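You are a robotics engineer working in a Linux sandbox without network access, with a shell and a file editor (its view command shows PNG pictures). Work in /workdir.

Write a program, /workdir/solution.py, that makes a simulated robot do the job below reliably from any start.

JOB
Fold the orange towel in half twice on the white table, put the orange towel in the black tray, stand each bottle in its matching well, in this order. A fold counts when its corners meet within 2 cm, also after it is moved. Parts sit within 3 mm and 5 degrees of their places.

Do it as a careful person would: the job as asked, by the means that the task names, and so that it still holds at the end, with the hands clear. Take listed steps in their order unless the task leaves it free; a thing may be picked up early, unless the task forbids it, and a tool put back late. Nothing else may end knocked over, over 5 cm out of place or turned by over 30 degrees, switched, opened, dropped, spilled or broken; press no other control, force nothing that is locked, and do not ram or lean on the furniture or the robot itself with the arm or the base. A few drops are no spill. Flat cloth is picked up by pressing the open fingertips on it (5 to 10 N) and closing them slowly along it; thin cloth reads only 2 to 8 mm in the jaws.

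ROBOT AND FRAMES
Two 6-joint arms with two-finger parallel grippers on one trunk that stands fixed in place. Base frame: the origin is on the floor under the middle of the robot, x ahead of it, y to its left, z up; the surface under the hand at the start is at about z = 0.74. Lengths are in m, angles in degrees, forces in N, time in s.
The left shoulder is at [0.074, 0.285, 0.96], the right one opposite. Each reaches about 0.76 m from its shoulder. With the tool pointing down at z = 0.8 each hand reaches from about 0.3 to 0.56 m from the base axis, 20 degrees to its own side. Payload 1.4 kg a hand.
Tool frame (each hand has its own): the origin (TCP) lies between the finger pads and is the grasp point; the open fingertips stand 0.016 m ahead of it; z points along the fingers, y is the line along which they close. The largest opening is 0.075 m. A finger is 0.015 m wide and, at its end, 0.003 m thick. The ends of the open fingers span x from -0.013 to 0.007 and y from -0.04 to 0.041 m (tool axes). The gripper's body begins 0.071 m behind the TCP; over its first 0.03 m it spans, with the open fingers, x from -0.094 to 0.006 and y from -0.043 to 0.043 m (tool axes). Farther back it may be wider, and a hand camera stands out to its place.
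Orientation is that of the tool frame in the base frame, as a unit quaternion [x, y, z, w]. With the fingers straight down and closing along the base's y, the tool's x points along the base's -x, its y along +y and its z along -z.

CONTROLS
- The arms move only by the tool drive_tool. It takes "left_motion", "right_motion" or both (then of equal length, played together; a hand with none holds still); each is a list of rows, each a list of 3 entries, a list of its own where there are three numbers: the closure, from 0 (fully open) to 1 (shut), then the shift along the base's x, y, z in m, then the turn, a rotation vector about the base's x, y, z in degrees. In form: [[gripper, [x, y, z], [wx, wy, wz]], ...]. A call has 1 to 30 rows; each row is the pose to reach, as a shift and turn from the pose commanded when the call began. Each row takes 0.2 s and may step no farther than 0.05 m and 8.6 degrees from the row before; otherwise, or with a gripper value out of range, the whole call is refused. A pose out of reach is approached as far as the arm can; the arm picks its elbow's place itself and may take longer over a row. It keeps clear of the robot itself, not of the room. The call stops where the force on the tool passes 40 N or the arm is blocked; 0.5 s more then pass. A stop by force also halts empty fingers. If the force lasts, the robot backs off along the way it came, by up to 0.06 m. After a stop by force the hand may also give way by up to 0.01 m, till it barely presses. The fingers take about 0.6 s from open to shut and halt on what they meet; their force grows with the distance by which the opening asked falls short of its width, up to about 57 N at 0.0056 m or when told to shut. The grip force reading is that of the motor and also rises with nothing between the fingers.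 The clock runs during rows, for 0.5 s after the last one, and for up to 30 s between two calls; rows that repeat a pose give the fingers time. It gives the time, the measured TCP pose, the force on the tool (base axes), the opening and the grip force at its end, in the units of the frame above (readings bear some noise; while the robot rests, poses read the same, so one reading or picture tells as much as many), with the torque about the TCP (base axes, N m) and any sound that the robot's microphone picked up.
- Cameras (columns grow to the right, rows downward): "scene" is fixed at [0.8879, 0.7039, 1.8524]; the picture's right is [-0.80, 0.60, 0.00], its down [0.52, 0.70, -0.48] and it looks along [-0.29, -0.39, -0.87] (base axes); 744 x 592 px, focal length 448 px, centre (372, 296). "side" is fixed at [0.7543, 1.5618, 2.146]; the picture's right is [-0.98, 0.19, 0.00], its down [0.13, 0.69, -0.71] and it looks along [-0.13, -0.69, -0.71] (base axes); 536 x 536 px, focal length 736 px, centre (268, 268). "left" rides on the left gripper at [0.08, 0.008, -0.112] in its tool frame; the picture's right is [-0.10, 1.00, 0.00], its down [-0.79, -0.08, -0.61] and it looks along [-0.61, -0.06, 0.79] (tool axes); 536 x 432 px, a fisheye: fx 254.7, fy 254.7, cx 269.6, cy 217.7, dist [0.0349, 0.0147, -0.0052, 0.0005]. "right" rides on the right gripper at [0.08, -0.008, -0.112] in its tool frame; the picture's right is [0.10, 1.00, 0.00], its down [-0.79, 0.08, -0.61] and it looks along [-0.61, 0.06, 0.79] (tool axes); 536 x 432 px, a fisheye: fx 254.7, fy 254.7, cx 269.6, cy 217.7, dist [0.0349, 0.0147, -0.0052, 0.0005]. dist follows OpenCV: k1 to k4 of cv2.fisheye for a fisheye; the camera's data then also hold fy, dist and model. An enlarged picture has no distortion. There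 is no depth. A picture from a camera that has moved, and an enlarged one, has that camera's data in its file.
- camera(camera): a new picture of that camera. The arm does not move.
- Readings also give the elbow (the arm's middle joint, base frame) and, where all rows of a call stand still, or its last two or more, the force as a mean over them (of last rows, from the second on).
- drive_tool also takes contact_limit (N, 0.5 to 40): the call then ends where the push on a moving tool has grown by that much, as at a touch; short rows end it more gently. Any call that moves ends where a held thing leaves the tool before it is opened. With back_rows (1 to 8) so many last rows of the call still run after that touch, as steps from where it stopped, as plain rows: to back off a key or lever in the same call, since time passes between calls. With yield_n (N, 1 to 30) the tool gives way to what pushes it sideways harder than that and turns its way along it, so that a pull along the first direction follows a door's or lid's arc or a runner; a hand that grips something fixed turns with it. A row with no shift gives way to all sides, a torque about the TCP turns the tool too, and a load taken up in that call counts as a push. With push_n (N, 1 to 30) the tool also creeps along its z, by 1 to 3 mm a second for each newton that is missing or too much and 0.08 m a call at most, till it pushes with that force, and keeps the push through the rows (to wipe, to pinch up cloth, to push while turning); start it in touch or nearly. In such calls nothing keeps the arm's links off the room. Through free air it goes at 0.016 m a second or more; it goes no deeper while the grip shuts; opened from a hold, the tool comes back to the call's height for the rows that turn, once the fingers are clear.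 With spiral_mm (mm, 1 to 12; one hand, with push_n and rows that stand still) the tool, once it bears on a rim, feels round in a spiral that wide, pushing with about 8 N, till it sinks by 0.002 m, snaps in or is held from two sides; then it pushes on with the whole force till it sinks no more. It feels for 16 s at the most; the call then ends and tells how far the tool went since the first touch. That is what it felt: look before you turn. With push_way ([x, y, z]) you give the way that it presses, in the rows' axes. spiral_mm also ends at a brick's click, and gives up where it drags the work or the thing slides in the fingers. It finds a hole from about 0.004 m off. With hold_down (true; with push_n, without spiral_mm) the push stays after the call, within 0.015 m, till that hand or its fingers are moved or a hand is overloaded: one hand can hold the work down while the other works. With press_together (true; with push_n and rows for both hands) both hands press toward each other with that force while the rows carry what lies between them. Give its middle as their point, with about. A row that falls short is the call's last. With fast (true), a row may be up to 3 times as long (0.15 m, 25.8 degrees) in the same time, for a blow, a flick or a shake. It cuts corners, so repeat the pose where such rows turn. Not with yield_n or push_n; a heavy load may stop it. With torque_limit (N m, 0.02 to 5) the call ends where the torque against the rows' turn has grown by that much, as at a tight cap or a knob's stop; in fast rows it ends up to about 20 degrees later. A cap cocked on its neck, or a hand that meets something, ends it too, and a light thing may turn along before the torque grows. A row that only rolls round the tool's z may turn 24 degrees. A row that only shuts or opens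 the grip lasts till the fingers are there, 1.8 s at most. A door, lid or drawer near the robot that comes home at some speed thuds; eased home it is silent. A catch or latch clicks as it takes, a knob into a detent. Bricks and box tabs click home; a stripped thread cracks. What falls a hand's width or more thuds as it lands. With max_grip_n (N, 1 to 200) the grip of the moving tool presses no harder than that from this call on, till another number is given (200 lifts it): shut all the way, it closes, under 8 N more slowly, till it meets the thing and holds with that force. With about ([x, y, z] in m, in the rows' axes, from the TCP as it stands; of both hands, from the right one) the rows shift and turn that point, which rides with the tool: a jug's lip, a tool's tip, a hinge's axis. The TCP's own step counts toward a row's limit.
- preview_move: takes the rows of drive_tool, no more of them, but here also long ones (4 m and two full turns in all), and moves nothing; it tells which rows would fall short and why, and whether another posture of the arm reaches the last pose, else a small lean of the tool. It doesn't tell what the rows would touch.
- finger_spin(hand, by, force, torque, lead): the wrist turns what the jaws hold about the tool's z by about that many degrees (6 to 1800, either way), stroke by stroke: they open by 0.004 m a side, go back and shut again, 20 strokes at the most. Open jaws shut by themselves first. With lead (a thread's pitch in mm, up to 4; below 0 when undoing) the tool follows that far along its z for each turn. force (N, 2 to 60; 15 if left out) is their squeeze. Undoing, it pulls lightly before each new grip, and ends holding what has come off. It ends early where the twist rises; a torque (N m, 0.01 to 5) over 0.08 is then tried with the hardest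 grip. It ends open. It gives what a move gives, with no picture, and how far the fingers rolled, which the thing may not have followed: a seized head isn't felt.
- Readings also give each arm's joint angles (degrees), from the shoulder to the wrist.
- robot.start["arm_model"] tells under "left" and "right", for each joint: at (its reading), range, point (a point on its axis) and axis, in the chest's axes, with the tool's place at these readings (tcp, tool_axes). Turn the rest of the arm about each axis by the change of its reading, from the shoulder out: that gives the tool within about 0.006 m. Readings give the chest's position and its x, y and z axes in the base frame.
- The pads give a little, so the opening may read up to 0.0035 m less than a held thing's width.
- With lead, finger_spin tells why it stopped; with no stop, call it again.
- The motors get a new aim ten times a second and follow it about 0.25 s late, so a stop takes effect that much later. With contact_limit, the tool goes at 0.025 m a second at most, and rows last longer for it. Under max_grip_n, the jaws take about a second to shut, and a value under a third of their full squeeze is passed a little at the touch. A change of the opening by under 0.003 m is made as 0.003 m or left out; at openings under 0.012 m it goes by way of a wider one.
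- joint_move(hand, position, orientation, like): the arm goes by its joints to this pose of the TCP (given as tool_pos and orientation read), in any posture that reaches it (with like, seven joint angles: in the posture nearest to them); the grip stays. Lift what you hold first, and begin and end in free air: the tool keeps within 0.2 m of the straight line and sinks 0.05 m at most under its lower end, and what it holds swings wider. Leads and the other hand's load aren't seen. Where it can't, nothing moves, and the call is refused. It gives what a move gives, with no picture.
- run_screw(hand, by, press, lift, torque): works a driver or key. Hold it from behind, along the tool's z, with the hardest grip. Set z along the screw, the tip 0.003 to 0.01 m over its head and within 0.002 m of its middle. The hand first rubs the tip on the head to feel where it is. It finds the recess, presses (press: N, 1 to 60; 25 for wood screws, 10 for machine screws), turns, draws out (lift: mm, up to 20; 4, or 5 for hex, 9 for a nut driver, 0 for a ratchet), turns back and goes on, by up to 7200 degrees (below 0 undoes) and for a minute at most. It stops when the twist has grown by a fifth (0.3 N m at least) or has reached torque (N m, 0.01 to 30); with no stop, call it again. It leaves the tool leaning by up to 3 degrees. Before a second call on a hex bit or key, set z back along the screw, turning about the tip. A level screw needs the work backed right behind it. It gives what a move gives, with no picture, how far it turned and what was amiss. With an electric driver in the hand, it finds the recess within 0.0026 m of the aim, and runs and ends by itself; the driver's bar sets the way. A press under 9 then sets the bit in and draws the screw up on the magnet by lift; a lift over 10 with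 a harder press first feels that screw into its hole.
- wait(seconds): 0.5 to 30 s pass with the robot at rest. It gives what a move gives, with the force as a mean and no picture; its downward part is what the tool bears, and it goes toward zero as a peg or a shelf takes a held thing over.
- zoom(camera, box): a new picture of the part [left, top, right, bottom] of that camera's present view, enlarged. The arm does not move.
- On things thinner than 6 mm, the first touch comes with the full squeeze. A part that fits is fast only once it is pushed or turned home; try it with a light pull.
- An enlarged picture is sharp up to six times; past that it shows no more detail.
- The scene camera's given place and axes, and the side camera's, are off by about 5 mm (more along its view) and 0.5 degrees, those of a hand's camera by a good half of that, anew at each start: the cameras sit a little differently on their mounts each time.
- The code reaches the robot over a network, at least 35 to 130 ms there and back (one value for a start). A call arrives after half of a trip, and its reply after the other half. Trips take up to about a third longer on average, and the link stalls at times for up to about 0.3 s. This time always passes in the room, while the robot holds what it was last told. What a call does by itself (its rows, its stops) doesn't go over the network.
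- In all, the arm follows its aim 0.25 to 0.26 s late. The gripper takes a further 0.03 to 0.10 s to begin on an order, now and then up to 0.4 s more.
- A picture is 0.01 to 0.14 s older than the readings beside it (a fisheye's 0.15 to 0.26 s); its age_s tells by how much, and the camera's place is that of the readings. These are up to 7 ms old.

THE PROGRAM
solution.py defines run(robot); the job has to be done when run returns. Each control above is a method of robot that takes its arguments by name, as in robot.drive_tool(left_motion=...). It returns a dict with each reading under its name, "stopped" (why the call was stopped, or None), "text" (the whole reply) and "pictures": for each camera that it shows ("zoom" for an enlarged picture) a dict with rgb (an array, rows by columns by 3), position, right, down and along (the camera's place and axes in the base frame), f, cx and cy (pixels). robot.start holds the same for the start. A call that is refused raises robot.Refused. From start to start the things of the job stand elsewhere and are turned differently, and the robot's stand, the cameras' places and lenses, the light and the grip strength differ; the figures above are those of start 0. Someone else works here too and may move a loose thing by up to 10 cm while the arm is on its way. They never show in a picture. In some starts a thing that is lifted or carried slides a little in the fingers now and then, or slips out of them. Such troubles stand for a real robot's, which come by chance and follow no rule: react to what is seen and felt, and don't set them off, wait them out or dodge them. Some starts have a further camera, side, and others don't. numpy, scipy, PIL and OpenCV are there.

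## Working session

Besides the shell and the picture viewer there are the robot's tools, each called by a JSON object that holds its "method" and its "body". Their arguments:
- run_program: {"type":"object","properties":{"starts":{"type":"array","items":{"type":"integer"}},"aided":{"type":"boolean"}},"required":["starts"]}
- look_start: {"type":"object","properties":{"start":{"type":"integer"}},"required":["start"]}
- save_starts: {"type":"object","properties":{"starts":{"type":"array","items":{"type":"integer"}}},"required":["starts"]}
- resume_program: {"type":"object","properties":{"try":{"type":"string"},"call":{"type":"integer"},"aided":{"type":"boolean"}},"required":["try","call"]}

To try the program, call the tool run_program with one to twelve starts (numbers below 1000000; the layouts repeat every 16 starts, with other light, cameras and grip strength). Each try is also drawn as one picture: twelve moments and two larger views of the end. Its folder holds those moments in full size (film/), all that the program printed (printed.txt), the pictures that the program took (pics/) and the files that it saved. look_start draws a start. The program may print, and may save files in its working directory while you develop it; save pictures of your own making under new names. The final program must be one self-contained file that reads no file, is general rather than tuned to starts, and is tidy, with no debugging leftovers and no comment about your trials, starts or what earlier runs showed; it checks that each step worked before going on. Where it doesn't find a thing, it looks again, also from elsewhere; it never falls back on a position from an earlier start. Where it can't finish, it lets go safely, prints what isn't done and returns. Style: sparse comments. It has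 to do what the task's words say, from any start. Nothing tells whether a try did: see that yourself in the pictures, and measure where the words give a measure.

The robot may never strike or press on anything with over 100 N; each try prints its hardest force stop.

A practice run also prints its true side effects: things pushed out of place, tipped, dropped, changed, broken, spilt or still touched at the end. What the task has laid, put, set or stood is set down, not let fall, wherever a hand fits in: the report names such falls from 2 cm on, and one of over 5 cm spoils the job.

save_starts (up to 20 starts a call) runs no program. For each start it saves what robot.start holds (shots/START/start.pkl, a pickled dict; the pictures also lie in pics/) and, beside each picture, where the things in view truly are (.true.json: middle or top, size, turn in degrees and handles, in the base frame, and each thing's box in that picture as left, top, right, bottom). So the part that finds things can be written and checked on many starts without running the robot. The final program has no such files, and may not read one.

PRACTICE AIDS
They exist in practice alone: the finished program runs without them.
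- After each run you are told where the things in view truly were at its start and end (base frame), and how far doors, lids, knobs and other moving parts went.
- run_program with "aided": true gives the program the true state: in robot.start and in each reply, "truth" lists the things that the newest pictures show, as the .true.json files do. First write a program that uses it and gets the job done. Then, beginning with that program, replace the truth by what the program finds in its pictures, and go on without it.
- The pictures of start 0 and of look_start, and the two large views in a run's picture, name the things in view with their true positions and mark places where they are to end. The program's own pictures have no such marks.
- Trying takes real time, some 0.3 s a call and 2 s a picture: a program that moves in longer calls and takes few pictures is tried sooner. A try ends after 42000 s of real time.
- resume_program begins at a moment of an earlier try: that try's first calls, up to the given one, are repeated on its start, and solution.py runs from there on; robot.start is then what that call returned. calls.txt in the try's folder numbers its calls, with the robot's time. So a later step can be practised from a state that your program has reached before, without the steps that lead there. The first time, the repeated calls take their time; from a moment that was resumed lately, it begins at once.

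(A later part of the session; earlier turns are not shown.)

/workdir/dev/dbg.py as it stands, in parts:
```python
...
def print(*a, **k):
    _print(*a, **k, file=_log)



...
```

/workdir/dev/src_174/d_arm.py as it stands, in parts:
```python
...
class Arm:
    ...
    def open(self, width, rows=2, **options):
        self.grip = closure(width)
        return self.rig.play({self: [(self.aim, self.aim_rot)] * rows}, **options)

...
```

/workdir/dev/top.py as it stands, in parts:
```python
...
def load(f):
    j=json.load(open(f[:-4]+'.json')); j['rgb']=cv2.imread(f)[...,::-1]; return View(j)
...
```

```bash
cd /workdir; cat src/e_cloth.py src/h_run.py
```

```text
Corner = namedtuple('Corner', 'tip out clean opening')
DIAGONALS = {'NR': 225, 'NL': 135, 'FL': 45, 'FR': 315}
LAYER, SLIGHT = 0.006, 0.02
ONE_LAYER, TWO_LAYERS, ROLLED = np.array([[0.001, 0.005], [0.002, 0.008], [0.005, 0.01]])


class Shape:
    """The outline of the towel as it lies, running anticlockwise, and its corners."""
    STEP = 0.002

    def __init__(self, rim, hidden, area):
        self.rim, self.hidden, self.area = rim, hidden, area
        self.middle = (rim.min(0) + rim.max(0)) / 2
        self.corners = self._corners()

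    @classmethod
    def find(cls, view, middle, half=0.42, z=TABLE + 0.005, table=None):
        cell = half / 220
        grid = at(lattice(middle[:2] - half, middle[:2] + half, cell), z)
        seen = (view.sample(view.clear, grid) > 0.5).astype(np.uint8)
        seen[[0, -1]], seen[:, [0, -1]] = 0, 0
        if table:
            seen[~table.holds(grid, -0.03)] = 0
        cloth = cv2.GaussianBlur(view.sample(view.tint('orange'), grid), (0, 0), 1.0) * seen > 0.5
        rims = cv2.findContours(cloth.astype(np.uint8), cv2.RETR_EXTERNAL, cv2.CHAIN_APPROX_NONE)[0]
        rim = max(rims, key=cv2.contourArea, default=None)
        if rim is None or cv2.contourArea(rim) < 400:
            return None
        cols, rows = rim[::-1, 0].T
        points, hidden = grid[rows, cols, :2], cv2.erode(seen, np.ones((5, 5), np.uint8))[rows, cols] == 0
        points = (np.roll(points, 1, 0) + points + np.roll(points, -1, 0)) / 3
        run = np.concatenate([[0], np.cumsum(np.linalg.norm(np.diff(points, axis=0), axis=1))])
        even = np.stack([np.interp(np.arange(0, run[-1], cls.STEP), run, c) for c in (*points.T, hidden)], -1)
        return cls(even[:, :2], even[:, 2] > 0, cv2.contourArea(rim) * cell ** 2)

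    def _corners(self):
        n = len(self.rim)
        back, ahead = (unit(np.roll(self.rim, k, 0) - self.rim) for k in (10, -10))
        bend = np.degrees(np.arctan2(back[:, 1] * ahead[:, 0] - back[:, 0] * ahead[:, 1], (back * ahead).sum(1))) % 360
        corners = []
        for i in np.flatnonzero((bend < 150) & (bend <= np.min([np.roll(bend, k) for k in range(-10, 11)], 0))):
            if self.hidden[np.arange(i - 6, i + 7) % n].any():
                continue
            arms, rough = [], 0.0
            for side in (-1, 1):
                index = (i + side * np.arange(3, 26)) % n
                points = self.rim[index[~self.hidden[index]]]
                arms.append(unit(points[len(points) // 2:].mean(0) - points[:len(points) // 2].mean(0)))
                rough = max(rough, np.abs((points - points.mean(0)) @ [-arms[-1][1], arms[-1][0]]).max())
            opening = (heading(arms[0]) - heading(arms[1])) % 360
            clean = ramp(abs(opening - 88), 32, 10) * ramp(rough, 0.005, 0.0018)
            corners.append(Corner(self.rim[i], -way(heading(arms[1]) + opening / 2), float(clean), opening))
        return [corner for corner in corners if corner.opening < 160]

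    def nearest(self, point):
        return self.rim[np.linalg.norm(self.rim - point, axis=1).argmin()]

    def masked(self, point):
        return (np.linalg.norm(self.rim[self.hidden] - point, axis=1) < 0.05).any()

    def extreme(self, out):
        """The part of the outline that lies farthest in one direction, as a corner."""
        reach = np.where(self.hidden, -9, self.rim @ out)
        return Corner(self.rim[reach > reach.max() - 0.003].mean(0), out, 0.0, 170.0)

    def corner(self, toward):
        """What serves best as the corner that points about this way."""
        out = way(toward)
        return max(self.corners + [self.extreme(out)],
                   key=lambda c: c.clean + 0.4 * ramp(c.opening, 150, 100) + 0.8 * c.out @ out + 10 * c.tip @ out)

    def quad(self):
        return {name: self.corner(out) for name, out in DIAGONALS.items()}

    def neighbour(self, name, steps):
        """The tip of the corner that comes so many steps after this one."""
        names = list(DIAGONALS)
        return self.quad[names[names.index(name) + steps - 4]].tip

    def lack(self, name, steps):
        return SIDE * (1, 2 ** 0.5)[steps == 2] - dist(self.quad[name].tip, self.neighbour(name, steps))

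    def whole(self, a, b):
        """Whether two corners are square and a full side apart, with a straight edge between them."""
        return min(a.clean, b.clean) > 0.25 and abs(dist(a.tip, b.tip) - SIDE) < 0.033 and self.strays(b.tip, a.tip) < 0.017

    @property
    def flat(self):
        corners = list(self.quad.values())
        return all(map(self.whole, corners, corners[1:] + corners[:1]))

    def oblong(self):
        """The corners of the least rectangle round it, near right, near left, far left, far right, and how full that is."""
        middle, size, spin = cv2.minAreaRect(self.rim.astype(np.float32))
        box = cv2.boxPoints((middle, size, spin)).astype(float)
        return np.array([box[(box @ way(out)).argmax()] for out in (225, 135, 45, 315)]), self.area / (size[0] * size[1])

    def strays(self, a, b):
        """How far the outline departs from the straight line, on its way from one point to another."""
        i, j = (np.linalg.norm(self.rim - p, axis=1).argmin() for p in (a, b))
        index = np.arange(i, i + (j - i) % len(self.rim) + 1) % len(self.rim)
        return np.abs((self.rim[index] - a) @ way(heading(b - a) + 90))[~self.hidden[index]].max(initial=0)


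def tip_near(view, guess, out, z, radius, band=1.0):
    """The outermost bit of towel around a point, or None where the towel does not end there; z gives its lower and upper face."""
    grid = lattice(guess - radius, guess + radius, 0.001)
    around = (np.linalg.norm(grid - guess, axis=-1) < radius) & (np.abs((grid - guess) @ [-out[1], out[0]]) < band)
    cloth = np.all([view.sample(view.tint('orange'), at(grid, level)) > 0.5 for level in z], 0) & around
    count, labels, stats, _ = cv2.connectedComponentsWithStats(cv2.morphologyEx(cloth.astype(np.uint8), cv2.MORPH_OPEN, np.ones((3, 3), np.uint8)))
    if count < 2 or stats[1:, cv2.CC_STAT_AREA].max() < 30:
        return None
    points = grid[labels == 1 + stats[1:, cv2.CC_STAT_AREA].argmax()]
    reach = points @ out
    tip = points[reach > reach.max() - 0.0012].mean(0)
    return tip if dist(tip, guess) < radius - 0.004 and view.sample(view.clear, at([tip + 0.004 * out], z[1]))[0] > 0.5 else None


def edge_near(view, guess, out, z, radius):
    """Where the towel ends on the line through a point."""
    seen = tip_near(view, guess, out, z, radius, 0.004)
    return None if seen is None else guess + out * ((seen - guess) @ out)


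def corner_near(view, guess, out, z, radius):
    """Where the outermost edges of a corner would meet, whichever layer they belong to."""
    guess = tip_near(view, guess, out, z, radius)
    if guess is None:
        return None
    sides = way(heading(out) + np.array([45, -45]))
    edges = [edge_near(view, guess - 0.022 * other, side, z, 0.025) for side, other in (sides, sides[::-1])]
    return guess + sum(side * ((edge - guess) @ side) for side, edge in zip(sides, edges) if edge is not None)


def ledge(view, tip, side, other, z, deepest):
    """How far the top layer's edge lies in from the outline on one side of a corner; an edge is sharper than a wrinkle."""
    depths, rows = np.arange(0, deepest, 0.0005), np.arange(0.016, 0.036, 0.001)
    light, sharp = np.log(view.rgb[..., 0] + 0.05), 0
    for slope in np.arange(-0.5, 0.51, 0.05):
        line = tip - rows[:, None, None] * (other + slope * side) - (depths[:, None] - 0.022 * slope) * side
        near, far = (view.sample(light, at(line - gap * side, z)) - view.sample(light, at(line + gap * side, z)) for gap in (0.0012, 0.0036))
        sharp = np.maximum(sharp, np.percentile(near - far / 3, 25, axis=0))
    return depths[sharp > 0.07].max(initial=0.0015) - 0.0015


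def ledges(arm, tip, sides, layers):
    """Looks at a corner of so many layers; gives its place and what its top layer lacks on each of its two sides."""
    view, z = arm.peer(tip), arm.floor + LAYER * layers
    LOG('view', 'peer', view, tip, heading(sides.sum(0)), layers // 2, arm.floor)
    seen = corner_near(view, tip, unit(sides.sum(0)), [z, z], 0.07)
    if seen is None:
        LOG('gap', np.full(2, -1))
        return tip, np.zeros(2)
    short = np.array([ledge(view, seen, *sides, z, 0.05), ledge(view, seen, *sides[::-1], z, 0.028)])
    LOG('gap', 1000 * short)
    return seen, short


def grip_rot(arm, point, yaw, slack=(0,), bank=np.eye(3), least=-20):
    """A turn of the hand that reaches the table here and closes about across yaw, or None."""
    best = (-1e9, None)
    for off, tilt in itertools.product(slack, range(least, 43, 4)):
        rot = bank @ tool_rot(yaw + off, tilt)
        margin = min(arm.margin(at(point, z) - rot @ TIPS, rot) for z in (TABLE - 0.012, TABLE + 0.05))
        score = min(margin, 25) - 0.1 * abs(tilt) - 0.1 * abs(wrap(off, 180)) - 0.01 * abs(wrap(yaw + off - arm.radial(point)))
        best = max(best, (score, rot, margin), key=lambda b: b[0])
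    return best[1] if best[2] > 14 else None


def pinch(arm, corner, offset, rot, width, locate, within=0.003, faces=ONE_LAYER):
    """Presses the open fingertips down at an offset from a corner of the towel and shuts them along the table.

    Gives the corner and where the fingers met. The corner is measured anew close by, unless it is too ragged for that (locate is None).
    """
    if rot is None:
        raise Setback('the towel is out of reach')
    drop = abs(rot[2, 1]) * width / 2
    pose = lambda xy, z: (at(xy, z + drop + abs(rot[2, 0]) * TIP_HALF) - rot @ TIPS, rot)
    hover = corner.tip + offset - 0.015 * rot[:2, 0]
    arm.travel(*arm.eased(at(hover, TABLE + 0.1), rot), width)
    arm.follow([arm.eased(at(hover, TABLE + 0.05 + drop), rot, 12)], 0.03)
    view = arm.look()
    seen = locate and locate(view, corner.tip, corner.out, arm.floor + faces, 0.045)
    tip = corner.tip if seen is None else seen
    beyond, *inside = view.sample(view.tint('orange'), at(tip - corner.out * np.array([[-0.035], [0.02], [0.04], [0.06]]), TABLE))
    if max(inside) < 0.5 or locate and beyond > 0.5:
        raise Setback('the towel is not where it was')
    LOG('hover', arm.hand, 1000 * (tip - corner.tip))
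    give = float(np.clip(0.06 * dist(tip, arm.kin.base) ** 2, 0.005, 0.012))
    aim, deep = tip + offset + (arm.aim - arm.pos)[:2], np.clip(arm.floor, TABLE - 0.003, TABLE + 0.003) - give - 0.001
    for attempt in range(4):
        arm.follow([pose(aim, deep + 0.04)], 0.02)
        arm.follow([pose(aim, deep)], 0.008)
        view = locate and arm.look()
        if abs(arm.lowest - TABLE) > 0.03:
            raise Setback('the hand did not get down to the table')
        arm.floor = arm.lowest
        seen = locate and locate(view, tip, corner.out, arm.floor + faces, 0.03)
        tip = tip if seen is None else seen
        miss = tip + offset - arm.tips[:2]
        LOG('touch', arm.hand, 'floor', arm.floor, 'miss', 1000 * miss, seen is None, rig_force(arm))
        if attempt == 3 or np.linalg.norm(miss) < within and arm.floor - deep > give / 2:
            break
        aim, deep = aim + miss, min(arm.floor - give, TABLE)
        arm.shift(UP * (arm.floor + 0.025 - deep))
    wanted = 8 if drop < 0.003 else 3
    if arm.force[2] > wanted + 5:
        deep = max(deep, arm.floor - max(0.003, (arm.floor - deep) * (wanted + 3) / arm.force[2]))
    for _ in range(3):
        if arm.force[2] > wanted:
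            break
        deep, before = deep - 0.004, arm.floor
        arm.follow([pose(aim, deep)])
        arm.floor = arm.lowest
        if before - arm.floor < 0.0015:
            break
    shut = arm.shut_along([pose(aim, deep - drop * ramp(row, 0.5, 10)) for row in range(1, 14)], 3, max_grip_n=40)
    grip = arm.tips[:2]
    LOG('shut', arm.hand, 1000 * (arm.tips - at(tip + offset, arm.floor)), rig_force(arm))
    arm.follow([pose(aim, arm.floor + 0.025 - drop)], 0.02)
    LOG('held', arm.hand, arm.width)
    if not shut or arm.width < 0.001:
        raise Setback('the fingers did not catch the towel')
    return tip, grip


def scoop(arm, corner, offset, rot, width, locate, faces):
    """A pinch with a banked hand, tried up to three times, each a little otherwise."""
    if rot is None:
        raise Setback('the towel is out of reach')
    closing = rot[:2, 1] * math.copysign(1, rot[:2, 1] @ offset)
    for left, deeper, bank in ((2, 0, 0), (1, 0.003, -2), (0, 0, 2)):
        try:
            return pinch(arm, corner, offset + deeper * closing, leaning(heading(closing), bank) @ rot, width, locate, faces=faces)
        except Setback as setback:
            LOG('setback', setback)
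            let_go(arm)
            if not left:
                raise


def let_go(arm, width=0.04, back=np.zeros(2)):
    arm.open(width, max_grip_n=200)
    arm.shift(at(back, 0.015))
    arm.travel(*arm.eased(at(arm.tips, TABLE + 0.12), arm.aim_rot))


def square_up(arm, tip, across):
    """While the top one of four layers falls short at the loose corner, pinches it up alone and carries it out; gives what it lacks."""
    sides, floor, carried = way([across - 90, across]), arm.floor, 0
    for width in (0.032, 0.034, 0.036, 0.034, None):
        tip, short = ledges(arm, tip, sides, 4)
        if np.linalg.norm(short) < SLIGHT or carried == 2 or not width:
            return np.linalg.norm(short)
        spot, lack = Corner(tip - (short + [0.016, 0.032]) @ sides, sides[0], 0.0, 180.0), short * [1, 0.6]
        legs = (0 * lack, 0.014), (lack + [0, -0.004], 0.014), (lack + [-0.002, -0.008], -0.002)
        with contextlib.suppress(Setback):
            pinch(arm, spot, np.zeros(2), tool_rot(across - 90, 10), width, None, 1)
            if arm.width < 0.005:
                arm.follow([(arm.aim + at(by @ sides, rise), arm.aim_rot) for by, rise in legs], 0.01)
                carried += 1
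            LOG('snap', arm.rig, at(spot.tip, 0.77), 0.1)
        let_go(arm)
        arm.floor = floor


def find_tray(arm, known=None):
    """Looks for the tray where it was last seen, else all over the table."""
    middle = known.middle[:2] if known else np.array([0.4, -0.1])
    for shift in ([0, 0], [0, 0.06], [0.08, 0], [-0.08, 0], [0, -0.1], [0.1, 0.1], [-0.08, 0.1]):
        view = arm.overlook(at(middle + shift + box_rim(TRAY_HALF + (0 if known else 0.03), 3), TABLE + RIM / 2))
        tray = Tray.find(view, known and known.colours)
        if tray:
            return tray.levelled()
    raise Setback('the tray is not to be seen')


def true_arms(rig):
    """Finds the offsets of both arms' joints from several views of the tray, and gives the tray."""
    arms, sights = [rig.right, rig.left], []
    rig.left.park()
    tray = find_tray(rig.right)

    def misfit(x):
        level, rows = turn(UP, x[14]), [x[:12] / 0.03, x[14:]]
        for i, read, middle, rot in sights:
            pos, turned = arms[i].kin.offset_pose(*read, x[6 * i:6 * i + 6])
            rows += [(pos + turned @ middle - at(x[12:14], TABLE + RIM)) / 0.003,
                     cv2.Rodrigues(turned @ rot @ level.T)[0].ravel() / [0.01, 0.01, 0.005]]
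        return np.concatenate(rows)

    x = np.concatenate([np.zeros(12), tray.middle[:2], [0.0]])
    for i, arm in enumerate(arms):
        for pose in arm.vantages(tray.outline, 5):
            arm.travel(*pose, MAX_OPEN)
            seen = Tray.find(arm.look(), tray.colours)
            LOG('tray', arm.hand, seen and 1000 * seen.middle, seen and Rot.from_matrix(seen.rot).as_rotvec(degrees=True))
            if seen:
                sights.append((i, arm.read, (seen.middle - arm.pos) @ arm.rot, arm.rot.T @ seen.rot))
                x = least_squares(misfit, x, loss='soft_l1', f_scale=2).x
                arm.correct(x[6 * i:6 * i + 6])
        arm.park()
    rig.right.correct(x[:6])
    tray = Tray(at(x[12:14], TABLE + RIM), x[14], tray.colours)
    LOG('offsets', np.degrees(x[:6]), np.degrees(x[6:12]), 1000 * x[12:14], x[14], np.abs(misfit(x)).mean())
    LOG('keep', rig, tray)
    return tray


def run(robot):
    rig, undone = Rig(robot), ['fold the towel and put it in the tray', 'stand the bottles in their wells']
    try:
        towel = TowelJob(rig, true_arms(rig))
        if towel.work():
            del undone[0]
            LOG('stage', 'bottles')
            undone = [f'stand the {colour} bottle in its well' for colour in BottleJob(rig, towel.tray, towel.table).stand_all()]
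            if towel.gap > 0.02:
                undone.append('make the corners of the towel meet')
    except Setback as setback:
        print('Stopped:', setback)
    for arm in (rig.right, rig.left):
        arm.park()
    print('Not done: ' + '; '.join(undone) if undone else 'Done.')
```

```bash
cd /workdir; cat src/d_arm.py; cat dev/all.sh; cat dev/f17.py
```

```text
class Kinematics:
    """Closed-form reach of one arm, with lengths taken from the arm model."""

    def __init__(self, model, chest):
        p, axes = np.array(model['point']), np.array(model['axis'])
        self.base, self.height = p[0][:2] + chest[:2], p[1][2] + chest[2]
        self.offset = dist(p[1][:2], p[0][:2])
        self.upper, self.fore = dist(p[3], p[1]), dist(p[4], p[3])
        self.kink = model['at'][3] - math.degrees(math.acos(unit(p[3] - p[1]) @ unit(p[4] - p[3])))
        centre = p[6] + axes[6] * ((p[5] - p[6]) @ axes[6])
        self.wrist = dist(centre, p[4])
        self.centre = np.array(model['tool_axes']) @ (centre - np.array(model['tcp']))

    def angles(self, pos, rot):
        """The six joints' angles for a pose, in radians, and how far the arm could still stretch."""
        w = pos + rot @ self.centre
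        slew = math.atan2(w[1] - self.base[1], w[0] - self.base[0])
        c, s = math.cos(slew), math.sin(slew)
        x, y, z = (np.array([[c, s, 0], [-s, c, 0], [0, 0, 1]]) @ rot).T
        pitch = math.atan2(z[0], z[2]) % (2 * math.pi)
        out = math.hypot(w[0] - self.base[0], w[1] - self.base[1]) - self.offset - self.wrist * math.sin(pitch)
        up = w[2] - self.height - self.wrist * math.cos(pitch)
        span = math.hypot(out, up)
        bend = math.acos(max(-1, min(1, (span ** 2 - self.upper ** 2 - self.fore ** 2) / (2 * self.upper * self.fore))))
        shoulder = math.atan2(out, up) - math.atan2(self.fore * math.sin(bend), self.upper + self.fore * math.cos(bend))
        roll = -math.atan2(*(v[0] * math.cos(pitch) - v[2] * math.sin(pitch) for v in (y, x)))
        side = -math.atan2(z[1], math.hypot(z[0], z[2]))
        return np.array([slew, shoulder, bend, pitch - shoulder - bend, side, roll]), self.upper + self.fore - span

    def pose(self, angles):
        links, slopes = np.array([self.upper, self.fore, self.wrist]), np.cumsum(angles[1:4])
        slew = cv2.Rodrigues(UP * angles[0])[0]
        rot = slew
        for axis in ([0, slopes[2], 0.0], [angles[4], 0, 0.0], [0.0, 0, angles[5]]):
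            rot = rot @ cv2.Rodrigues(np.array(axis))[0]
        w = slew @ [self.offset + links @ np.sin(slopes), 0, self.height + links @ np.cos(slopes)]
        return w + [*self.base, 0] - rot @ self.centre, rot

    def offset_pose(self, pos, rot, offsets):
        """The pose that results when the joints stand off by so much."""
        angles = self.angles(pos, rot)[0]
        moved, turned = self.pose(angles + offsets)
        return pos + moved - self.pose(angles)[0], turned

    def margin(self, pos, rot, offsets, most_roll):
        """Room left to the nearest limit, in degrees or, for the stretch, millimetres."""
        angles, stretch = self.angles(pos, rot)
        slew, shoulder, bend, wrist, side, roll = np.degrees(angles - offsets)
        return min(1000 * stretch, 170 - bend - self.kink, 88 - abs(wrist - self.kink), 88 - abs(side), most_roll - abs(roll),
                   118 - shoulder, shoulder + 60, 120 - abs(slew))


def between(a, b, t):
    """A pose between two; the hand turns about the vertical the way that faces away from the robot."""
    first, last = (Rot.from_matrix(pose[1] @ DOWN_POSE).as_euler('YXZ') for pose in (a, b))
    if angle(a[1], b[1]) < 60:
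        rot = Rot.from_rotvec(Rot.from_matrix(b[1] @ a[1].T).as_rotvec() * t).as_matrix() @ a[1]
    else:
        rot = Rot.from_euler('YXZ', first + (last - first) * t).as_matrix() @ DOWN_POSE
    return a[0] + (b[0] - a[0]) * t, rot


class Arm:
    """One arm: keeps the commanded pose, turns paths into rows and looks through the hand's camera."""

    def __init__(self, rig, hand):
        self.rig, self.hand = rig, hand
        start = rig.robot.start
        self.kin = Kinematics(start['arm_model'][hand], np.array(start['chest position']))
        self.white, self.floor = balance(start['pictures'][hand]['rgb']), TABLE
        self.offsets, self.mount, self.calibrated = np.zeros(6), np.zeros(3), 0.8
        self.aim, self.aim_rot, self.grip = self.pos, self.rot, closure(self.width)

    def true(self, pos, rot, sign=1):
        """A pose as read with the joints' offsets taken out or, with sign -1, the other way round."""
        return self.kin.offset_pose(pos, rot, sign * self.offsets)

    def correct(self, offsets):
        aim = self.true(self.aim, self.aim_rot, -1)
        self.offsets = offsets
        self.aim, self.aim_rot = self.true(*aim)

    def margin(self, pos, rot, most_roll=124):
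        return self.kin.margin(pos, rot, self.offsets, most_roll)

    @property
    def read(self):
        last = self.rig.last
        return np.array(last[self.hand + '_tool_pos'], float), Rot.from_quat(last[self.hand + '_orientation']).as_matrix()

    @property
    def pos(self):
        return self.true(*self.read)[0]

    @property
    def rot(self):
        return self.true(*self.read)[1]

    @property
    def width(self):
        return float(self.rig.last[self.hand + '_width'])

    @property
    def force(self):
        return np.array(self.rig.last[self.hand + '_contact_force'], float)

    @property
    def tips(self):
        return self.pos + self.rot @ TIPS

    @property
    def lowest(self):
        return self.tips[2] - np.abs(self.rot[2, :2]) @ [TIP_HALF, self.width / 2]

    def radial(self, point):
        return heading(point[:2] - self.kin.base)

    def eased(self, point, rot, need=16, about=TIPS):
        """The pose that puts a point of the tool here, leaned and rolled no more than the reach asks for."""
        best = (-1e9, None)
        for deg in sorted(range(-30, 80, 2), key=abs):
            lean = leaning(self.radial(point), deg) @ rot
            roll = math.degrees(self.kin.angles(point - lean @ about, lean)[0][5] - self.offsets[5])
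            lean = lean @ turn(UP, np.clip(roll, -116, 116) - roll)
            pos = point - lean @ about
            best = max(best, (self.margin(pos, lean, 134) - 0.02 * abs(deg), (pos, lean)), key=lambda b: b[0])
            if best[0] > need:
                break
        return best[1]

    def steps(self, path, step=0.04, count=None):
        """Poses one row apart along a path of (position, rotation)."""
        poses, a = [], (self.aim, self.aim_rot)
        for b in path:
            n = count or max(1, math.ceil(dist(a[0], b[0]) / step - 1e-6), math.ceil(angle(a[1], b[1]) / 7.4))
            while True:
                leg = [between(a, b, i / n) for i in range(n + 1)]
                if max(angle(u[1], v[1]) for u, v in zip(leg, leg[1:])) <= 7.5:
                    break
                n += 1
            poses, a = poses + leg[1:], b
        return poses

    def rows(self, poses):
        """The rows for these poses; the grip may be a list of closures, of which the last one stays."""
        origin, turned = self.true(self.aim, self.aim_rot, -1)
        grips = np.concatenate([np.atleast_1d(self.grip), np.full(len(poses), np.ravel(self.grip)[-1])])
        self.grip = float(grips[-1])
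        return [[float(grip), (pos - origin).tolist(), Rot.from_matrix(rot @ turned.T).as_rotvec(degrees=True).tolist()]
                for grip, (pos, rot) in zip(grips, (self.true(*pose, -1) for pose in poses))]

    def follow(self, path, step=0.04, **options):
        return self.rig.play({self: self.steps(path, step)}, **options)

    def shift(self, by, step=0.02, **options):
        return self.follow([(self.aim + by, self.aim_rot)], step, **options)

    def nudge(self, by, turned=np.eye(3), rise=0.02):
        """Corrects the pose by coming at it anew from above and from one side, so that the joints' friction always acts alike."""
        aim, rot = self.aim + by, turned @ self.aim_rot
        out = at(aim[:2] - self.kin.base, 0)
        aside = 0.01 * (np.cross(UP, out) - out)
        return self.follow([(aim + UP * rise + aside, rot), (aim + UP * rise * 0.6, rot), (aim, rot)], 0.012)

    def travel(self, pos, rot, width=None):
        """Goes to a pose by way of a height that is clear of all things."""
        if width is not None:
            self.grip = closure(width)
        a, b = (self.aim, self.aim_rot), (pos, rot)
        if dist(a[0][:2], b[0][:2]) > 0.03 or angle(a[1], b[1]) > 25:
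            corners = [a] + [(at(p, max(p[2], TABLE + 0.17 + 0.06 * abs(r[2, 0]))), r) for p, r in (a, b)] + [b]
        else:
            corners = [a, b]
        path = []
        for u, v in zip(corners, corners[1:]):
            n = math.ceil(max(dist(u[0], v[0]) / 0.04, angle(u[1], v[1]) / 6.5) - 1e-3)
            path += [self.eased(*between(u, v, (i + 1) / n), 10, np.zeros(3)) for i in range(n)]
        return self.follow(path[:-1] + [b], 0.044)

    def open(self, width, rows=2, **options):
        self.grip = closure(width)
        return self.rig.play({self: [(self.aim, self.aim_rot)] * rows}, **options)

    def shut_along(self, poses, lead, **options):
        """Shuts the fingers evenly along these poses, some rows ahead of the last; it goes on where shifting cloth has ended the call."""
        grips = np.minimum(np.linspace(self.grip, 1 + (1 - self.grip) * lead / (len(poses) - lead), len(poses) + 1)[1:], 1)
        for _ in range(3):
            self.grip = grips
            shut = self.follow(poses, **options)
            if 'left the tool' not in self.rig.last['text']:
                break
            done = np.searchsorted(grips, closure(self.width) - 0.04)
            poses, grips = poses[done:done + 1] * 3 + poses[done:], np.concatenate([[closure(self.width)] * 3, grips[done:]])
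        return shut or self.open(0, 5)

    def look(self):
        self.rig.wait()
        pic = self.rig.robot.camera(camera=self.hand)['pictures'][self.hand]
        view, (pos, rot) = View(pic, self.white), self.read
        view.pos, view.rot = self.pos + self.rot @ ((view.pos - pos) @ rot + self.mount), self.rot @ rot.T @ view.rot
        if self.width > MAX_OPEN - 0.002 and self.calibrated < 0.92:
            self.calibrate(view)
        hide_hand(view, self.pos, self.rot, self.width)
        hide_plate(view)
        return view

    @staticmethod
    def coverage(points, pos, rot):
        """The share of these points that the camera sees past the fingers from a pose."""
        rays = unit((points - pos) @ rot - CAMERA)
        ahead = np.degrees(np.arctan2(-rays[:, 0], rays[:, 2]))
        return (ramp(ahead, -10, -4) * ramp(ahead, np.where(np.abs(rays[:, 1]) < 0.17, 48, 32), 26) * (np.abs(rays[:, 1]) < 0.7)).mean()

    def overlook(self, points):
        """Looks at these points from where the camera best takes them in."""
        middle, best = points.mean(0), (-1e9, None)
        for back, z, tilt, spin in itertools.product(np.arange(-0.06, 0.31, 0.03), np.arange(0.93, 1.14, 0.025),
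                                                     range(0, 46, 5), (0, -30, 30)):
            out = self.radial(middle)
            pos, rot = at(middle[:2] - back * way(out), z), leaning(out, tilt) @ tool_rot(out + spin)
            if pos[0] < 0.2 or self.margin(pos, rot) < 12:
                continue
            eye = pos + rot @ CAMERA - middle
            slant = math.degrees(math.acos(unit(eye)[2]))
            score = self.coverage(points, pos, rot) - 0.003 * slant - 0.2 * np.linalg.norm(eye) - 0.0003 * abs(spin)
            best = max(best, (score, (pos, rot)), key=lambda b: b[0])
        self.travel(*best[1], MAX_OPEN)
        return self.look()

    def peer(self, point):
        """Looks straight down on a point from close by."""
        self.travel(*self.eased(at(point, TABLE + 0.21), tool_rot(self.radial(point) - 90, -15), about=CAMERA), MAX_OPEN)
        return self.look()

    def vantages(self, points, count):
        """Poses that all have these points in view and differ as much as they can."""
        draws, poses = np.random.default_rng(0).uniform(-1, 1, (3000, 6)), []
        for x, y, z, spin, ahead, aside in draws:
            pos = at(points.mean(0)[:2] + [0.17 * x - 0.05, 0.28 * y], 1.01 + 0.08 * z)
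            out = self.radial(pos)
            rot = leaning(out, 20 + 25 * ahead) @ leaning(out + 90, 25 * aside) @ tool_rot(out + 70 * spin)
            if pos[0] > 0.23 and self.margin(pos, rot) > 14:
                poses.append((self.coverage(points, pos, rot), pos, rot))
        poses = [pose[1:] for pose in sorted(poses, key=lambda pose: -pose[0])[:40]]
        angles = np.array([self.kin.angles(*pose)[0] for pose in poses]) * [1, 1, 1, 1, 1, 0.3]
        chosen = [0]
        while len(chosen) < count:
            chosen.append(np.linalg.norm(angles[:, None] - angles[chosen], axis=-1).min(1).argmax())
        return [poses[i] for i in chosen]

    def calibrate(self, view):
        """Measures how the camera sits on its mount from the outline of the open fingers."""
        corners = np.array([[-0.0179, 0.0228], [0.0029, 0.0043], [0.0026, 0.0014], [-0.0067, 0.0013], [-0.032, 0.0062]])
        edge = np.concatenate([np.linspace(a, b, 4, endpoint=False) for a, b in zip(corners, corners[1:])])
        edge, pos, rot = at(edge + [0, MAX_OPEN / 2], 0.0185), self.pos, self.rot
        x, found = view.fit(lambda x: [(pos + (e + x) @ rot.T, 1) for e in (edge[::-1], edge * [1, -1, 1])], [0.004, 0.004, 0.005])
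        if found > self.calibrated:
            self.mount, self.calibrated = self.mount - x, found
            view.pos = view.pos - rot @ x
            LOG('mount', self.hand, 1000 * self.mount, found)

    def park(self):
        side = math.copysign(1, self.kin.base[1])
        self.travel(*self.eased(np.array([0.28, 0.42 * side, 0.98]), tool_rot(20 * side)), MAX_OPEN)


class Rig:
    """Both arms and the latest readings."""

    def __init__(self, robot):
        self.robot, self.last = robot, robot.start
        self.left, self.right = Arm(self, 'left'), Arm(self, 'right')

    def play(self, plans, **options):
        """Runs poses on one or both arms; tells whether they got there."""
        n = max(len(poses) for poses in plans.values())
        for i in range(0, n, 30):
            parts = {arm: (poses + poses[-1:] * n)[i:min(n, i + 30)] for arm, poses in plans.items()}
            self.last = self.robot.drive_tool(**options, **{arm.hand + '_motion': arm.rows(poses) for arm, poses in parts.items()})
            arrived, short = not self.last['stopped'], 'out of reach' in self.last['text']
            for arm, poses in parts.items():
                arm.aim, arm.aim_rot = poses[-1]
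                astray = dist(arm.pos, arm.aim) > (0.012 if short else 0.045) or angle(arm.rot, arm.aim_rot) > (3 if short else 12)
                LOG('call', arm, astray)
                if astray or self.last['stopped']:
                    arm.aim, arm.aim_rot, arrived = arm.pos, arm.rot, False
            if not arrived:
                return False
        return True

    def together(self, paths, step=0.03, **options):
        """Moves both arms through paths of equally many legs, leg by leg in step."""
        plans, start = {arm: [] for arm in paths}, {arm: (arm.aim, arm.aim_rot) for arm in paths}
        for legs in zip(*paths.values()):
            n = max(len(arm.steps([leg], step)) for arm, leg in zip(paths, legs))
            for arm, leg in zip(paths, legs):
                plans[arm] += arm.steps([leg], count=n)
                arm.aim, arm.aim_rot = leg
        for arm in paths:
            arm.aim, arm.aim_rot = start[arm]
        return self.play(plans, **options)

    def wait(self):
        self.last = self.robot.wait(seconds=0.5)


cd /workdir; r=$1
for d in runs/${r}_start*; do echo -n "${d#*start}:"; grep -E '\] (shape|pull|stage fold1|gap)' $d/log.txt | awk '$3=="shape"{printf " %d", $4*100} $3=="pull"{if ($5=="hoist") printf "H"; else if ($5=="untuck") printf "U"} $3=="stage"{printf " FOLD"} $3=="gap"{sub(/.*gap /,""); sub(/\].*/,"]"); printf " %s", $0}'; echo; grep -E 'setback|crash|Error|force on|traymoved' $d/log.txt | cut -c1-110 | sed 's/^/     /' | head -8; done
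python3 dev/f1.py $r | sed 's/tilt.*| R/R/' | cut -c1-42 | paste - - -; python3 dev/f3.py $r; python3 dev/f5.py $r | cut -c1-82
# stow drift by phase
import sys,glob,re,ast,numpy as np
np.set_printoptions(precision=1,suppress=True,linewidth=200)
num=lambda s:[float(x) for x in re.findall(r'-?\d+\.?\d*',s)]
X=[];F=[]
for r in sys.argv[1:]:
  for d in sorted(glob.glob(f'/workdir/runs/{r}_start*')):
    try: L=open(d+'/log.txt').read()
    except OSError: continue
    if 'stage settle' not in L: continue
    S,P=L.split('stage stow')[-1].split('stage settle')[:2]
    R=[np.array(ast.literal_eval(x),float) for x in re.findall(r'raw (.*)',S)[-4:]+re.findall(r'raw (.*)',P)[:1]]
    if len(R)<5: continue
    o=np.argsort(R[0][:,2]); D=np.array([M[o][1:,:2]-M[o][0,:2] for M in R])
    sh=re.findall(r'shut right \[(.*?)\] \((.*?)\)',S)[-1]; t=re.findall(r'touch right floor (\S+) miss \[(.*?)\] \S+ \((.*?)\)',S)
    f=lambda v:' '.join(f'{float(x):3.0f}' for x in v)
    X.append(np.diff(D[...,1],axis=0)); w=1000*float(re.findall(r'held right (\S+)',S)[-1]); bk=num(re.findall(r'bank (.*)',S)[-1]); ob=num(re.findall(r'oblong (.*)',S)[-1])
    F.append([*X[-1].sum(0),len(t),*num(t[-1][1]),num(t[-1][2])[2],*num(sh[0]),w,*bk,*R[0][o][0,:2],R[0][o][3,2]-R[0][o][0,2],1000*ob[0],1000*ob[1],*D[0,:,1],*D[0,:,0],R[1][o][0,1]-R[0][o][0,1]])
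    print(d[14:].replace('_start',':'),'y0',f(D[0,:,1]),'|',' |'.join(f(v) for v in X[-1]),'| z',f(R[0][o][2:,2]-R[0][o][0,2]),'| n',len(t),'sh',f(num(sh[0])),'w',round(w),'bank',f(bk),'xy',f(R[0][o][0,:2]))
print(np.median(X,0).tolist(),np.std(X,0).round(1).tolist())
F=np.array(F); F=F[np.abs(F[:,2]+7)<13]
for k,c,m,s in zip('a b c n mx my fz sx sy sz w bank h x y zc o1 o2 ya yb yc xa xb xc moved'.split(),np.corrcoef(F.T),F.mean(0),F.std(0)): print(f'{k:6}{m:7.1f}{s:6.1f}',np.round(c[:3],2).tolist())
```

```bash
cd /workdir; sed -n '/stage stow/,/stage settle/p' runs/179_start341/log.txt | grep -v raw | cut -c1-170 | tail -22; echo; for s in 334 344 333; do echo == $s; sed -n '/stage take2/,/stage stow/p' runs/179_start$s/log.txt | grep -v raw | cut -c1-190; done
```

```text
[245 p63] loose 49.3768 87.1449
[247 p63] press [-0.1 -1.3  7.5] (-1.8000 1.4000 8.3000)
[255 p65] shape 0.2555 0.0000 (((279 199) (280 206) (281 197) (284 197)) 0.2600)
[255 p65] oblong (0.1860 0.1869) 0.9366 97.4671
[256 p66] snap ALL 10 (281 197 743) ((-1 9 6) (-2 2 12) (3 0 24))
[256 p66] loose 142.6097 -6.0880
[258 p66] press [-0.4 -1.1  6.7] (-2.3000 1.3000 9.5000)
[263 p67] shape 0.2577 0.0000 (((247 213) (250 220) (249 211) (252 209)) 0.2700)
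[263 p67] oblong (0.1856 0.1884) 0.9396 88.6681
[264 p68] snap ALL 11 (249 211 743) ((1 9 6) (-2 2 12) (3 -2 24))
[264 p68] loose 134.1006 2.4211
[272 p70] hover right [0.1 2.5]
[276 p71] touch right floor 0.7444 miss [-1.3775  1.0221] False (-2.4000 -5.1000 9.5000)
[277 p71] shut right [ 9.7 12.3  9.5] (-0.8000 -2.5000 7.3000)
[278 p71] held right 0.0141
[279 p72] snap ALL 14 (248 204 743) ((1 9 6) (-2 2 12) (6 -4 24))
[280 p72] bank -16 63
[281 p73] traymoved [  4. -61.   0.]
[281 p73] snap ALL 12 (238 39 743) ((0 10 6) (-2 3 12) (4 -1 23))
[283 p74] traymoved [   6. -140.    0.]
[283 p74] snap ALL 15 (232 -153 743) ((-1 9 5) (0 0 12) (7 -4 17))
[284 p74] stage settle

== 334
[209 p50] stage take2
[214 p51] hover right [0.8 4.8]
[218 p52] touch right floor 0.7445 miss [-0.5 -4.6] False (-1.8000 -2.6000 5.7000)
[223 p53] touch right floor 0.7444 miss [1.3518 0.4637] False (-2.1000 -2.9000 6.0000)
[224 p53] shut right [ 8.8 13.6 12.6] (0.9000 2.1000 3.3000)
[225 p53] held right 0.0035
[229 p54] hover left [-4.8 -5.3]
[233 p55] touch left floor 0.7388 miss [-0.5661 -0.5736] False (-1.5000 0.5000 8.9000)
[234 p55] shut left [10.6 -1.2  6.5] (-1.9000 0.6000 5.5000)
[235 p55] held left 0.0047
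[235 p55] insets (0.0247 0.0288) 0.1546 91.8033 (27.9887 29.1001)
[236 p56] snap (368 284 770) (6 20 6) (683 317 747) (8 0 13)
[238 p56] widths (0.0035 0.0043)
[239 p57] snap (499 275 747) (9 0 13) (310 285 931) (8 19 5)
[242 p58] lower right [0.4879 0.1486] ()
[244 p59] lower left [0.4879 0.3031] (([0.5266 0.274 ] 0.0000) ([0.4962 0.2908] 0.0000))
[244 p59] edge 0.1401 90.0420
[248 p60] lower right [-1.   5.7] [ 1.8  0.3 -1.8]
[250 p61] lower left [-8.9 13. ] [-1.3 -1.1 -1.8]
[251 p61] tips (([-7.1 31.8 43.3] 0.0035 -3 28) ([-39.3 -13.2  19.9] 0.0043 -11 29))
[252 p62] traymoved [5. 4. 0.]
[252 p62] snap ALL 39 (503 280 747) ((8 3 7) (-31 2 19) (-24 21 23))
[257 p63] traymoved [15. 11.  0.]
[257 p63] snap ALL 33 (496 286 743) ((-3 23 5) (10 3 5) (-16 -7 17))
[262 p64] gap [22.5  0. ] (ALL 25 (496 288 743) ((-2 23 2) (10 3 5) (-13 1 19)))
[266 p65] hover left [0. 0.]
[268 p65] touch left floor 0.7482 miss [-3.8  0.1] True (-1.1000 -0.2000 8.9000)
[269 p65] shut left [ 4.5 -2.2  1.6] (-2.4000 -0.2000 11.7000)
[270 p65] held left 0.0043
[272 p66] snap ALL 40 (496 290 743) ((0 25 3) (11 4 5) (3 -15 28))
[278 p67] gap [2. 0.] (ALL 26 (496 290 743) ((0 26 3) (11 4 5) (-3 19 14)))
[278 p67] stage stow
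== 344
[283 p62] stage take2
[288 p63] hover right [-4.   7.8]
[292 p64] touch right floor 0.7493 miss [-0.  -3.5] False (-3.0000 -4.9000 7.3000)
[297 p65] touch right floor 0.7495 miss [ 1.4933 -0.0418] False (-2.6000 -3.0000 5.9000)
[298 p65] shut right [ 5.8 11.2  9.4] (0.1000 -0.6000 3.8000)
[299 p65] held right 0.0041
[303 p66] hover left [-9.2 -7.8]
[307 p67] touch left floor 0.7413 miss [-3.3 -0.7] False (-3.1000 1.0000 12.7000)
[312 p68] touch left floor 0.7415 miss [0.2684 0.8113] False (-4.0000 1.7000 11.5000)
[313 p68] shut left [10.  -0.2  5.4] (-1.9000 0.2000 5.5000)
[314 p68] held left 0.0059
[314 p68] insets (0.0236 0.0281) 0.1538 89.9586 (28.8617 28.8047)
[315 p69] snap (375 344 757) (13 10 19) (695 382 743) (13 -4 0)
[317 p69] widths (0.0041 0.0059)
[318 p70] snap (243 340 920) (16 6 20) (449 348 743) (-14 4 0)
[321 p71] lower right [0.4175 0.1914] ()
[323 p72] lower left [0.4175 0.3449] (([0.4361 0.3521] 0.3770) ([0.4111 0.3578] 0.0000))
[323 p72] edge 0.1601 101.4244
[327 p73] lower right None [ 9.8 -6.4  1.8]
[329 p74] lower left [3.2 9.1] [-4.8  5.7  1.2]
[330 p74] tips (([-21.   36.6  43.9] 0.0041 -2 29) ([-38.7 -26.9  21. ] 0.0059 -19 29))
[331 p75] snap ALL 62 (440 356 743) ((14 -4 2) (-48 0 21) (-16 4 27))
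[336 p76] traymoved [20.  3.  0.]
[336 p76] snap ALL 23 (437 359 743) ((13 -3 0) (4 8 6) (-4 13 21))
[341 p77] gap [12.  0.] (ALL 25 (446 361 743) ((15 -3 0) (5 10 7) (-3 14 20)))
[341 p77] stage stow
== 333
[177 p44] stage take2
[182 p45] hover right [0.7 4.1]
[186 p46] touch right floor 0.7476 miss [-1.9  1.4] False (-4.3000 -4.3000 11.1000)
[187 p46] shut right [9.1 7.9 8.3] (1.8000 1.4000 2.9000)
[188 p46] held right 0.0041
[192 p47] hover left [-14.7  -9.5]
[196 p48] touch left floor 0.7419 miss [-0.2  4.3] False (-2.7000 2.8000 9.9000)
[201 p49] touch left floor 0.7418 miss [0.7735 0.3225] False (-2.0000 -0.3000 6.4000)
[202 p49] shut left [13.6 -7.2  8.6] (-2.5000 0.4000 6.0000)
[203 p49] held left 0.0061
[203 p49] insets (0.0221 0.0314) 0.1612 88.0698 (27.6529 28.4389)
[204 p50] snap (379 197 765) (1 7 24) (686 222 743) (13 -5 2)
[206 p50] widths (0.0041 0.0061)
[207 p51] snap (483 191 745) (-173 -4 184) (469 195 743) (-155 -2 209)
[210 p52] lower right [0.4806 0.0429] (([0.508  0.0257] 0.9444))
[212 p53] lower left [0.4806 0.2035] (([0.483  0.1926] 0.1200) ([0.4549 0.2048] 0.0000))
[212 p53] edge 0.1720 99.0867
[216 p54] lower right [ 5.1 -4.4] [ 5.5 -1.5  1. ]
[218 p55] lower left [ 4.  10.2] [-2.8  6.3 -3.4]
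[219 p55] tips (([-17.7  36.2  33.6] 0.0041 -4 28) ([-38.4 -27.5  22.6] 0.0060 -22 28))
[220 p56] snap ALL 48 (473 198 744) ((14 -4 5) (-34 -6 19) (-21 4 34))
[225 p57] snap ALL 19 (474 197 743) ((14 -4 4) (1 10 6) (0 -2 25))
[230 p58] gap [12.  8.] (ALL 20 (475 198 743) ((15 -5 4) (1 9 6) (3 -1 23)))
[230 p58] stage stow
```

```bash
cd /workdir; python3 dev/f17.py 177 179 | head -26 | cut -c1-170; grep -n "RIM\b\|TRAY_HALF\|BAY\|WELL" src/a_geometry.py src/c_things.py | head -12
```

```text
177:320 y0   7  15   6 |  -1  -1  -4 | -1  -4  -2 | -5  -6 -12 |  0   0   0 | z   8  20 | n 1 sh   6  11  12 w 9 bank -15  69 xy 280 250
177:323 y0   9   6  -2 |  -1  -1  -2 |  2   4   5 |  1   1  -4 |  0   1   1 | z  12  19 | n 3 sh   6   9  10 w 9 bank -13  69 xy 340 252
177:324 y0   2  22  16 |   0   0  -4 |  1  -3  -3 | -3   0   0 |  1   0   0 | z   7  16 | n 2 sh   4   7   9 w 12 bank -14  70 xy 378 190
177:325 y0   8   6  -4 |   1  -1  -5 | -3  -3   3 | -3  -2  -4 |  1   0   0 | z  11  24 | n 1 sh   6  11   8 w 10 bank -19  61 xy 254 213
177:326 y0  11  15   6 |   0   0  -3 | -2  -2   2 | -2  -2  -3 |  0   1   0 | z  10  24 | n 1 sh  10   7   7 w 10 bank -16  71 xy 326 251
177:327 y0   9  11   0 |   0   0  -1 |  1   2   4 | -2   0  -1 |  0   0  -1 | z  10  22 | n 1 sh   5   7  10 w 9 bank -13  65 xy 292 313
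177:328 y0   6  15   2 |   0   0  -3 |  0  -4   4 | -4   1  -5 |  0  -1   0 | z   8  26 | n 1 sh  11  16  12 w 9 bank  -4  67 xy 331 350
177:329 y0  14  10   9 |   0   0  -4 | -3  -5   0 |  2   2   2 |  0   0  -1 | z  11  17 | n 1 sh   8  10  11 w 10 bank -15  73 xy 365 203
177:330 y0   8  14   3 |   0  -1  -1 | -2  -3   2 | -4  -3  -4 |  0   0  -1 | z   4  20 | n 1 sh   8  15  13 w 9 bank  -9  74 xy 243 363
177:331 y0  10  16   5 |   0  -1  -2 | -2  -1   5 | -1  -1  -3 |  0  -1  -1 | z   7  22 | n 1 sh   8   9  14 w 9 bank  -6  73 xy 375 302
179:332 y0   6   9  -6 |   0   0  -4 |  0  -3   3 | -6  -4  -7 |  0   0   0 | z  11  19 | n 2 sh   8   7  14 w 8 bank  -5  77 xy 390 307
179:333 y0  13   1   1 |   0  -3  -6 | -4  -5   3 | -5 -11 -16 |  0   1   1 | z   5  21 | n 2 sh   6  11  14 w 9 bank -13  72 xy 388 209
179:334 y0   3  12  -3 |   1   0  -1 | -5  -2   2 |  6  -3  -8 |  1   0   1 | z   5  12 | n 1 sh  10  12  16 w 9 bank  -1  68 xy 398 306
179:335 y0   8  12   5 |   0   0  -5 | -1  -1   3 | -5  -3  -4 |  1   0  -1 | z  12  18 | n 1 sh   5  10  11 w 9 bank -12  66 xy 298 305
179:336 y0   8   3  -6 |   1   1   0 |  0   3   5 |  1   2   2 |  0  -1  -1 | z  12  22 | n 1 sh   4  10  10 w 8 bank -16  67 xy 279 260
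179:338 y0  10   9   2 |   0   0  -1 | -1   1   2 |  0   1  -1 |  1   1   1 | z   9  18 | n 3 sh   5  10   9 w 9 bank  -9  69 xy 254 364
179:340 y0   8   5  -2 |   0   0  -3 | -1  -4  -1 | -5  -1  -5 |  0  -1   0 | z  12  20 | n 2 sh   7   8  12 w 9 bank -13  71 xy 375 210
179:341 y0   9   2  -2 |   0   0  -2 |  1   1   3 | -1  -3  -3 | -1  -1  -4 | z  12  24 | n 1 sh  10  12  10 w 14 bank -16  63 xy 249 211
179:344 y0  12   4  -4 |  -1   0  -2 | -3  -1   2 | -2   2  -6 | -1  -1   0 | z   6  19 | n 1 sh  10  16  13 w 8 bank  -2  72 xy 335 360
179:345 y0   9   6  -2 |   0   1  -6 | -1   0   2 | -4  -1   2 |  1   0   0 | z  12  21 | n 1 sh   5  11  10 w 8 bank -15  73 xy 362 209
179:347 y0  13  10   0 |   0  -1  -1 | -1   1   1 | -1   0  -2 | -1   0   0 | z  12  22 | n 1 sh   9   8  11 w 8 bank  -6  72 xy 374 302
[[0.0, 0.0, -3.0], [-1.0, -2.0, 2.0], [-2.0, -1.0, -4.0], [0.0, 0.0, 0.0]] [[0.5, 0.8, 1.7], [1.7, 2.6, 2.1], [2.9, 3.0, 4.3], [0.6, 0.7, 1.1]]
a        -3.4   3.1 [1.0, 0.65, 0.64]
b        -3.7   4.9 [0.65, 1.0, 0.87]
c        -5.5   5.0 [0.64, 0.87, 1.0]
n         1.4   0.7 [0.22, 0.18, 0.05]
src/c_things.py:3:TRAY_HALF, RIM, WELL_DEPTH = np.array([0.14, 0.155]), 0.03, 0.026
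src/c_things.py:4:WELL_PITCH, WELL_ROW, BAY, BAY_HALF = 0.0536, 0.119, -0.033, np.array([0.134, 0.116])
src/c_things.py:49:        wells = np.array([[(i - 2) * WELL_PITCH + x, WELL_ROW + y, 0] for i in range(5) for x, y in 0.022 * way(np.arange(0, 360, 90))])
src/c_things.py:52:            rot, places = turn(UP, yaw), at(lattice((0.18, -0.36), (0.64, 0.16), 0.009), TABLE + RIM + rise)
src/c_things.py:53:            score = view.match([(1, black, at(box_rim(TRAY_HALF - 0.008), 0) @ rot.T), (1, rings, wells @ rot.T),
src/c_things.py:54:                                (-1, black, at(box_rim(TRAY_HALF + 0.016), -RIM / 2) @ rot.T)], places)
src/c_things.py:71:        return Tray(at(self.middle, TABLE + RIM), heading(self.rot[:, 0]), self.colours)
src/c_things.py:75:        return at(self.middle[:2] + box_rim(TRAY_HALF, 3), TABLE + RIM)
src/c_things.py:81:        return self.place((self.colours.index(colour) - 2) * WELL_PITCH, WELL_ROW)
src/c_things.py:84:        return self.place((i - 2) * WELL_PITCH, WELL_ROW) + at(radius * way(angles), z) @ self.rot.T
src/c_things.py:94:        ends = box_rim(TRAY_HALF, 1)
src/c_things.py:96:        return [(self.middle + at(np.linspace(a, b, 25)[1:-1], -RIM * ((eye - a) @ (a + b) > 0)) @ self.rot.T, -1)
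```

```bash
cd /workdir; python3 - <<'E'
from PIL import Image
import glob
def pic(run,n):
    fs=sorted(glob.glob(f'runs/{run}/pics/*.png'))
    return fs
for r in ('179_start334','179_start341'):
    fs=pic(r,0); print(len(fs), fs[:6], fs[58:64])
E
cat dev/sn.py; python3 - <<'E'
import pickle
for s in (333,334,341,344):
    a,t=pickle.load(open(f'/workdir/dev/starts/{s}_cal.pkl','rb'))
    import numpy as np
    print(s,t['middle'],np.degrees(np.arctan2(t['rot'][1,0],t['rot'][0,0])))
E
```

```text
87 ['runs/179_start334/pics/000_left.png', 'runs/179_start334/pics/000_right.png', 'runs/179_start334/pics/000_scene.png', 'runs/179_start334/pics/000_side.png', 'runs/179_start334/pics/005_right.png', 'runs/179_start334/pics/008_right.png'] ['runs/179_start334/pics/268_left.png', 'runs/179_start334/pics/271_zoom.png', 'runs/179_start334/pics/274_zoom.png', 'runs/179_start334/pics/277_right.png', 'runs/179_start334/pics/279_left.png', 'runs/179_start334/pics/284_right.png']
123 ['runs/179_start341/pics/000_left.png', 'runs/179_start341/pics/000_right.png', 'runs/179_start341/pics/000_scene.png', 'runs/179_start341/pics/000_side.png', 'runs/179_start341/pics/005_right.png', 'runs/179_start341/pics/009_right.png'] ['runs/179_start341/pics/255_left.png', 'runs/179_start341/pics/259_right.png', 'runs/179_start341/pics/261_left.png', 'runs/179_start341/pics/263_zoom.png', 'runs/179_start341/pics/268_zoom.png', 'runs/179_start341/pics/274_left.png']
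# sn.py RUN:START [regex] : pictures at the log lines that match
exec(open('/workdir/dev/off.py').read())
import re
ims=[]
for a in sys.argv[2:]:
    d=glob.glob('/workdir/runs/'+a.replace(':','_start'))[0]; P=pics(a)
    for i in sorted({int(n) for n in re.findall(r'^\[\d+ p(\d+)\] (?:%s)'%sys.argv[1],open(d+'/log.txt').read(),re.M)})[int(os.environ.get('A',0)):int(os.environ.get('B',99))]:
        im=np.ascontiguousarray(cv2.resize(cv2.imread(P[i])[...,::-1],(300,240),interpolation=cv2.INTER_AREA))
        ims.append(cv2.putText(im,a.split(':')[1]+':'+str(i),(3,15),0,.5,(0,0,255),2))
save(ims,int(os.environ.get('COLS',5)))
333 [ 0.48057016 -0.17108682  0.77      ] 0.8818566716456675
334 [ 0.48785344 -0.06843881  0.77      ] 1.0327510975223706
341 [ 0.32545384 -0.17165447  0.77      ] 1.5217229061572783
344 [ 0.41754982 -0.02607533  0.77      ] -0.15402527329656343
```

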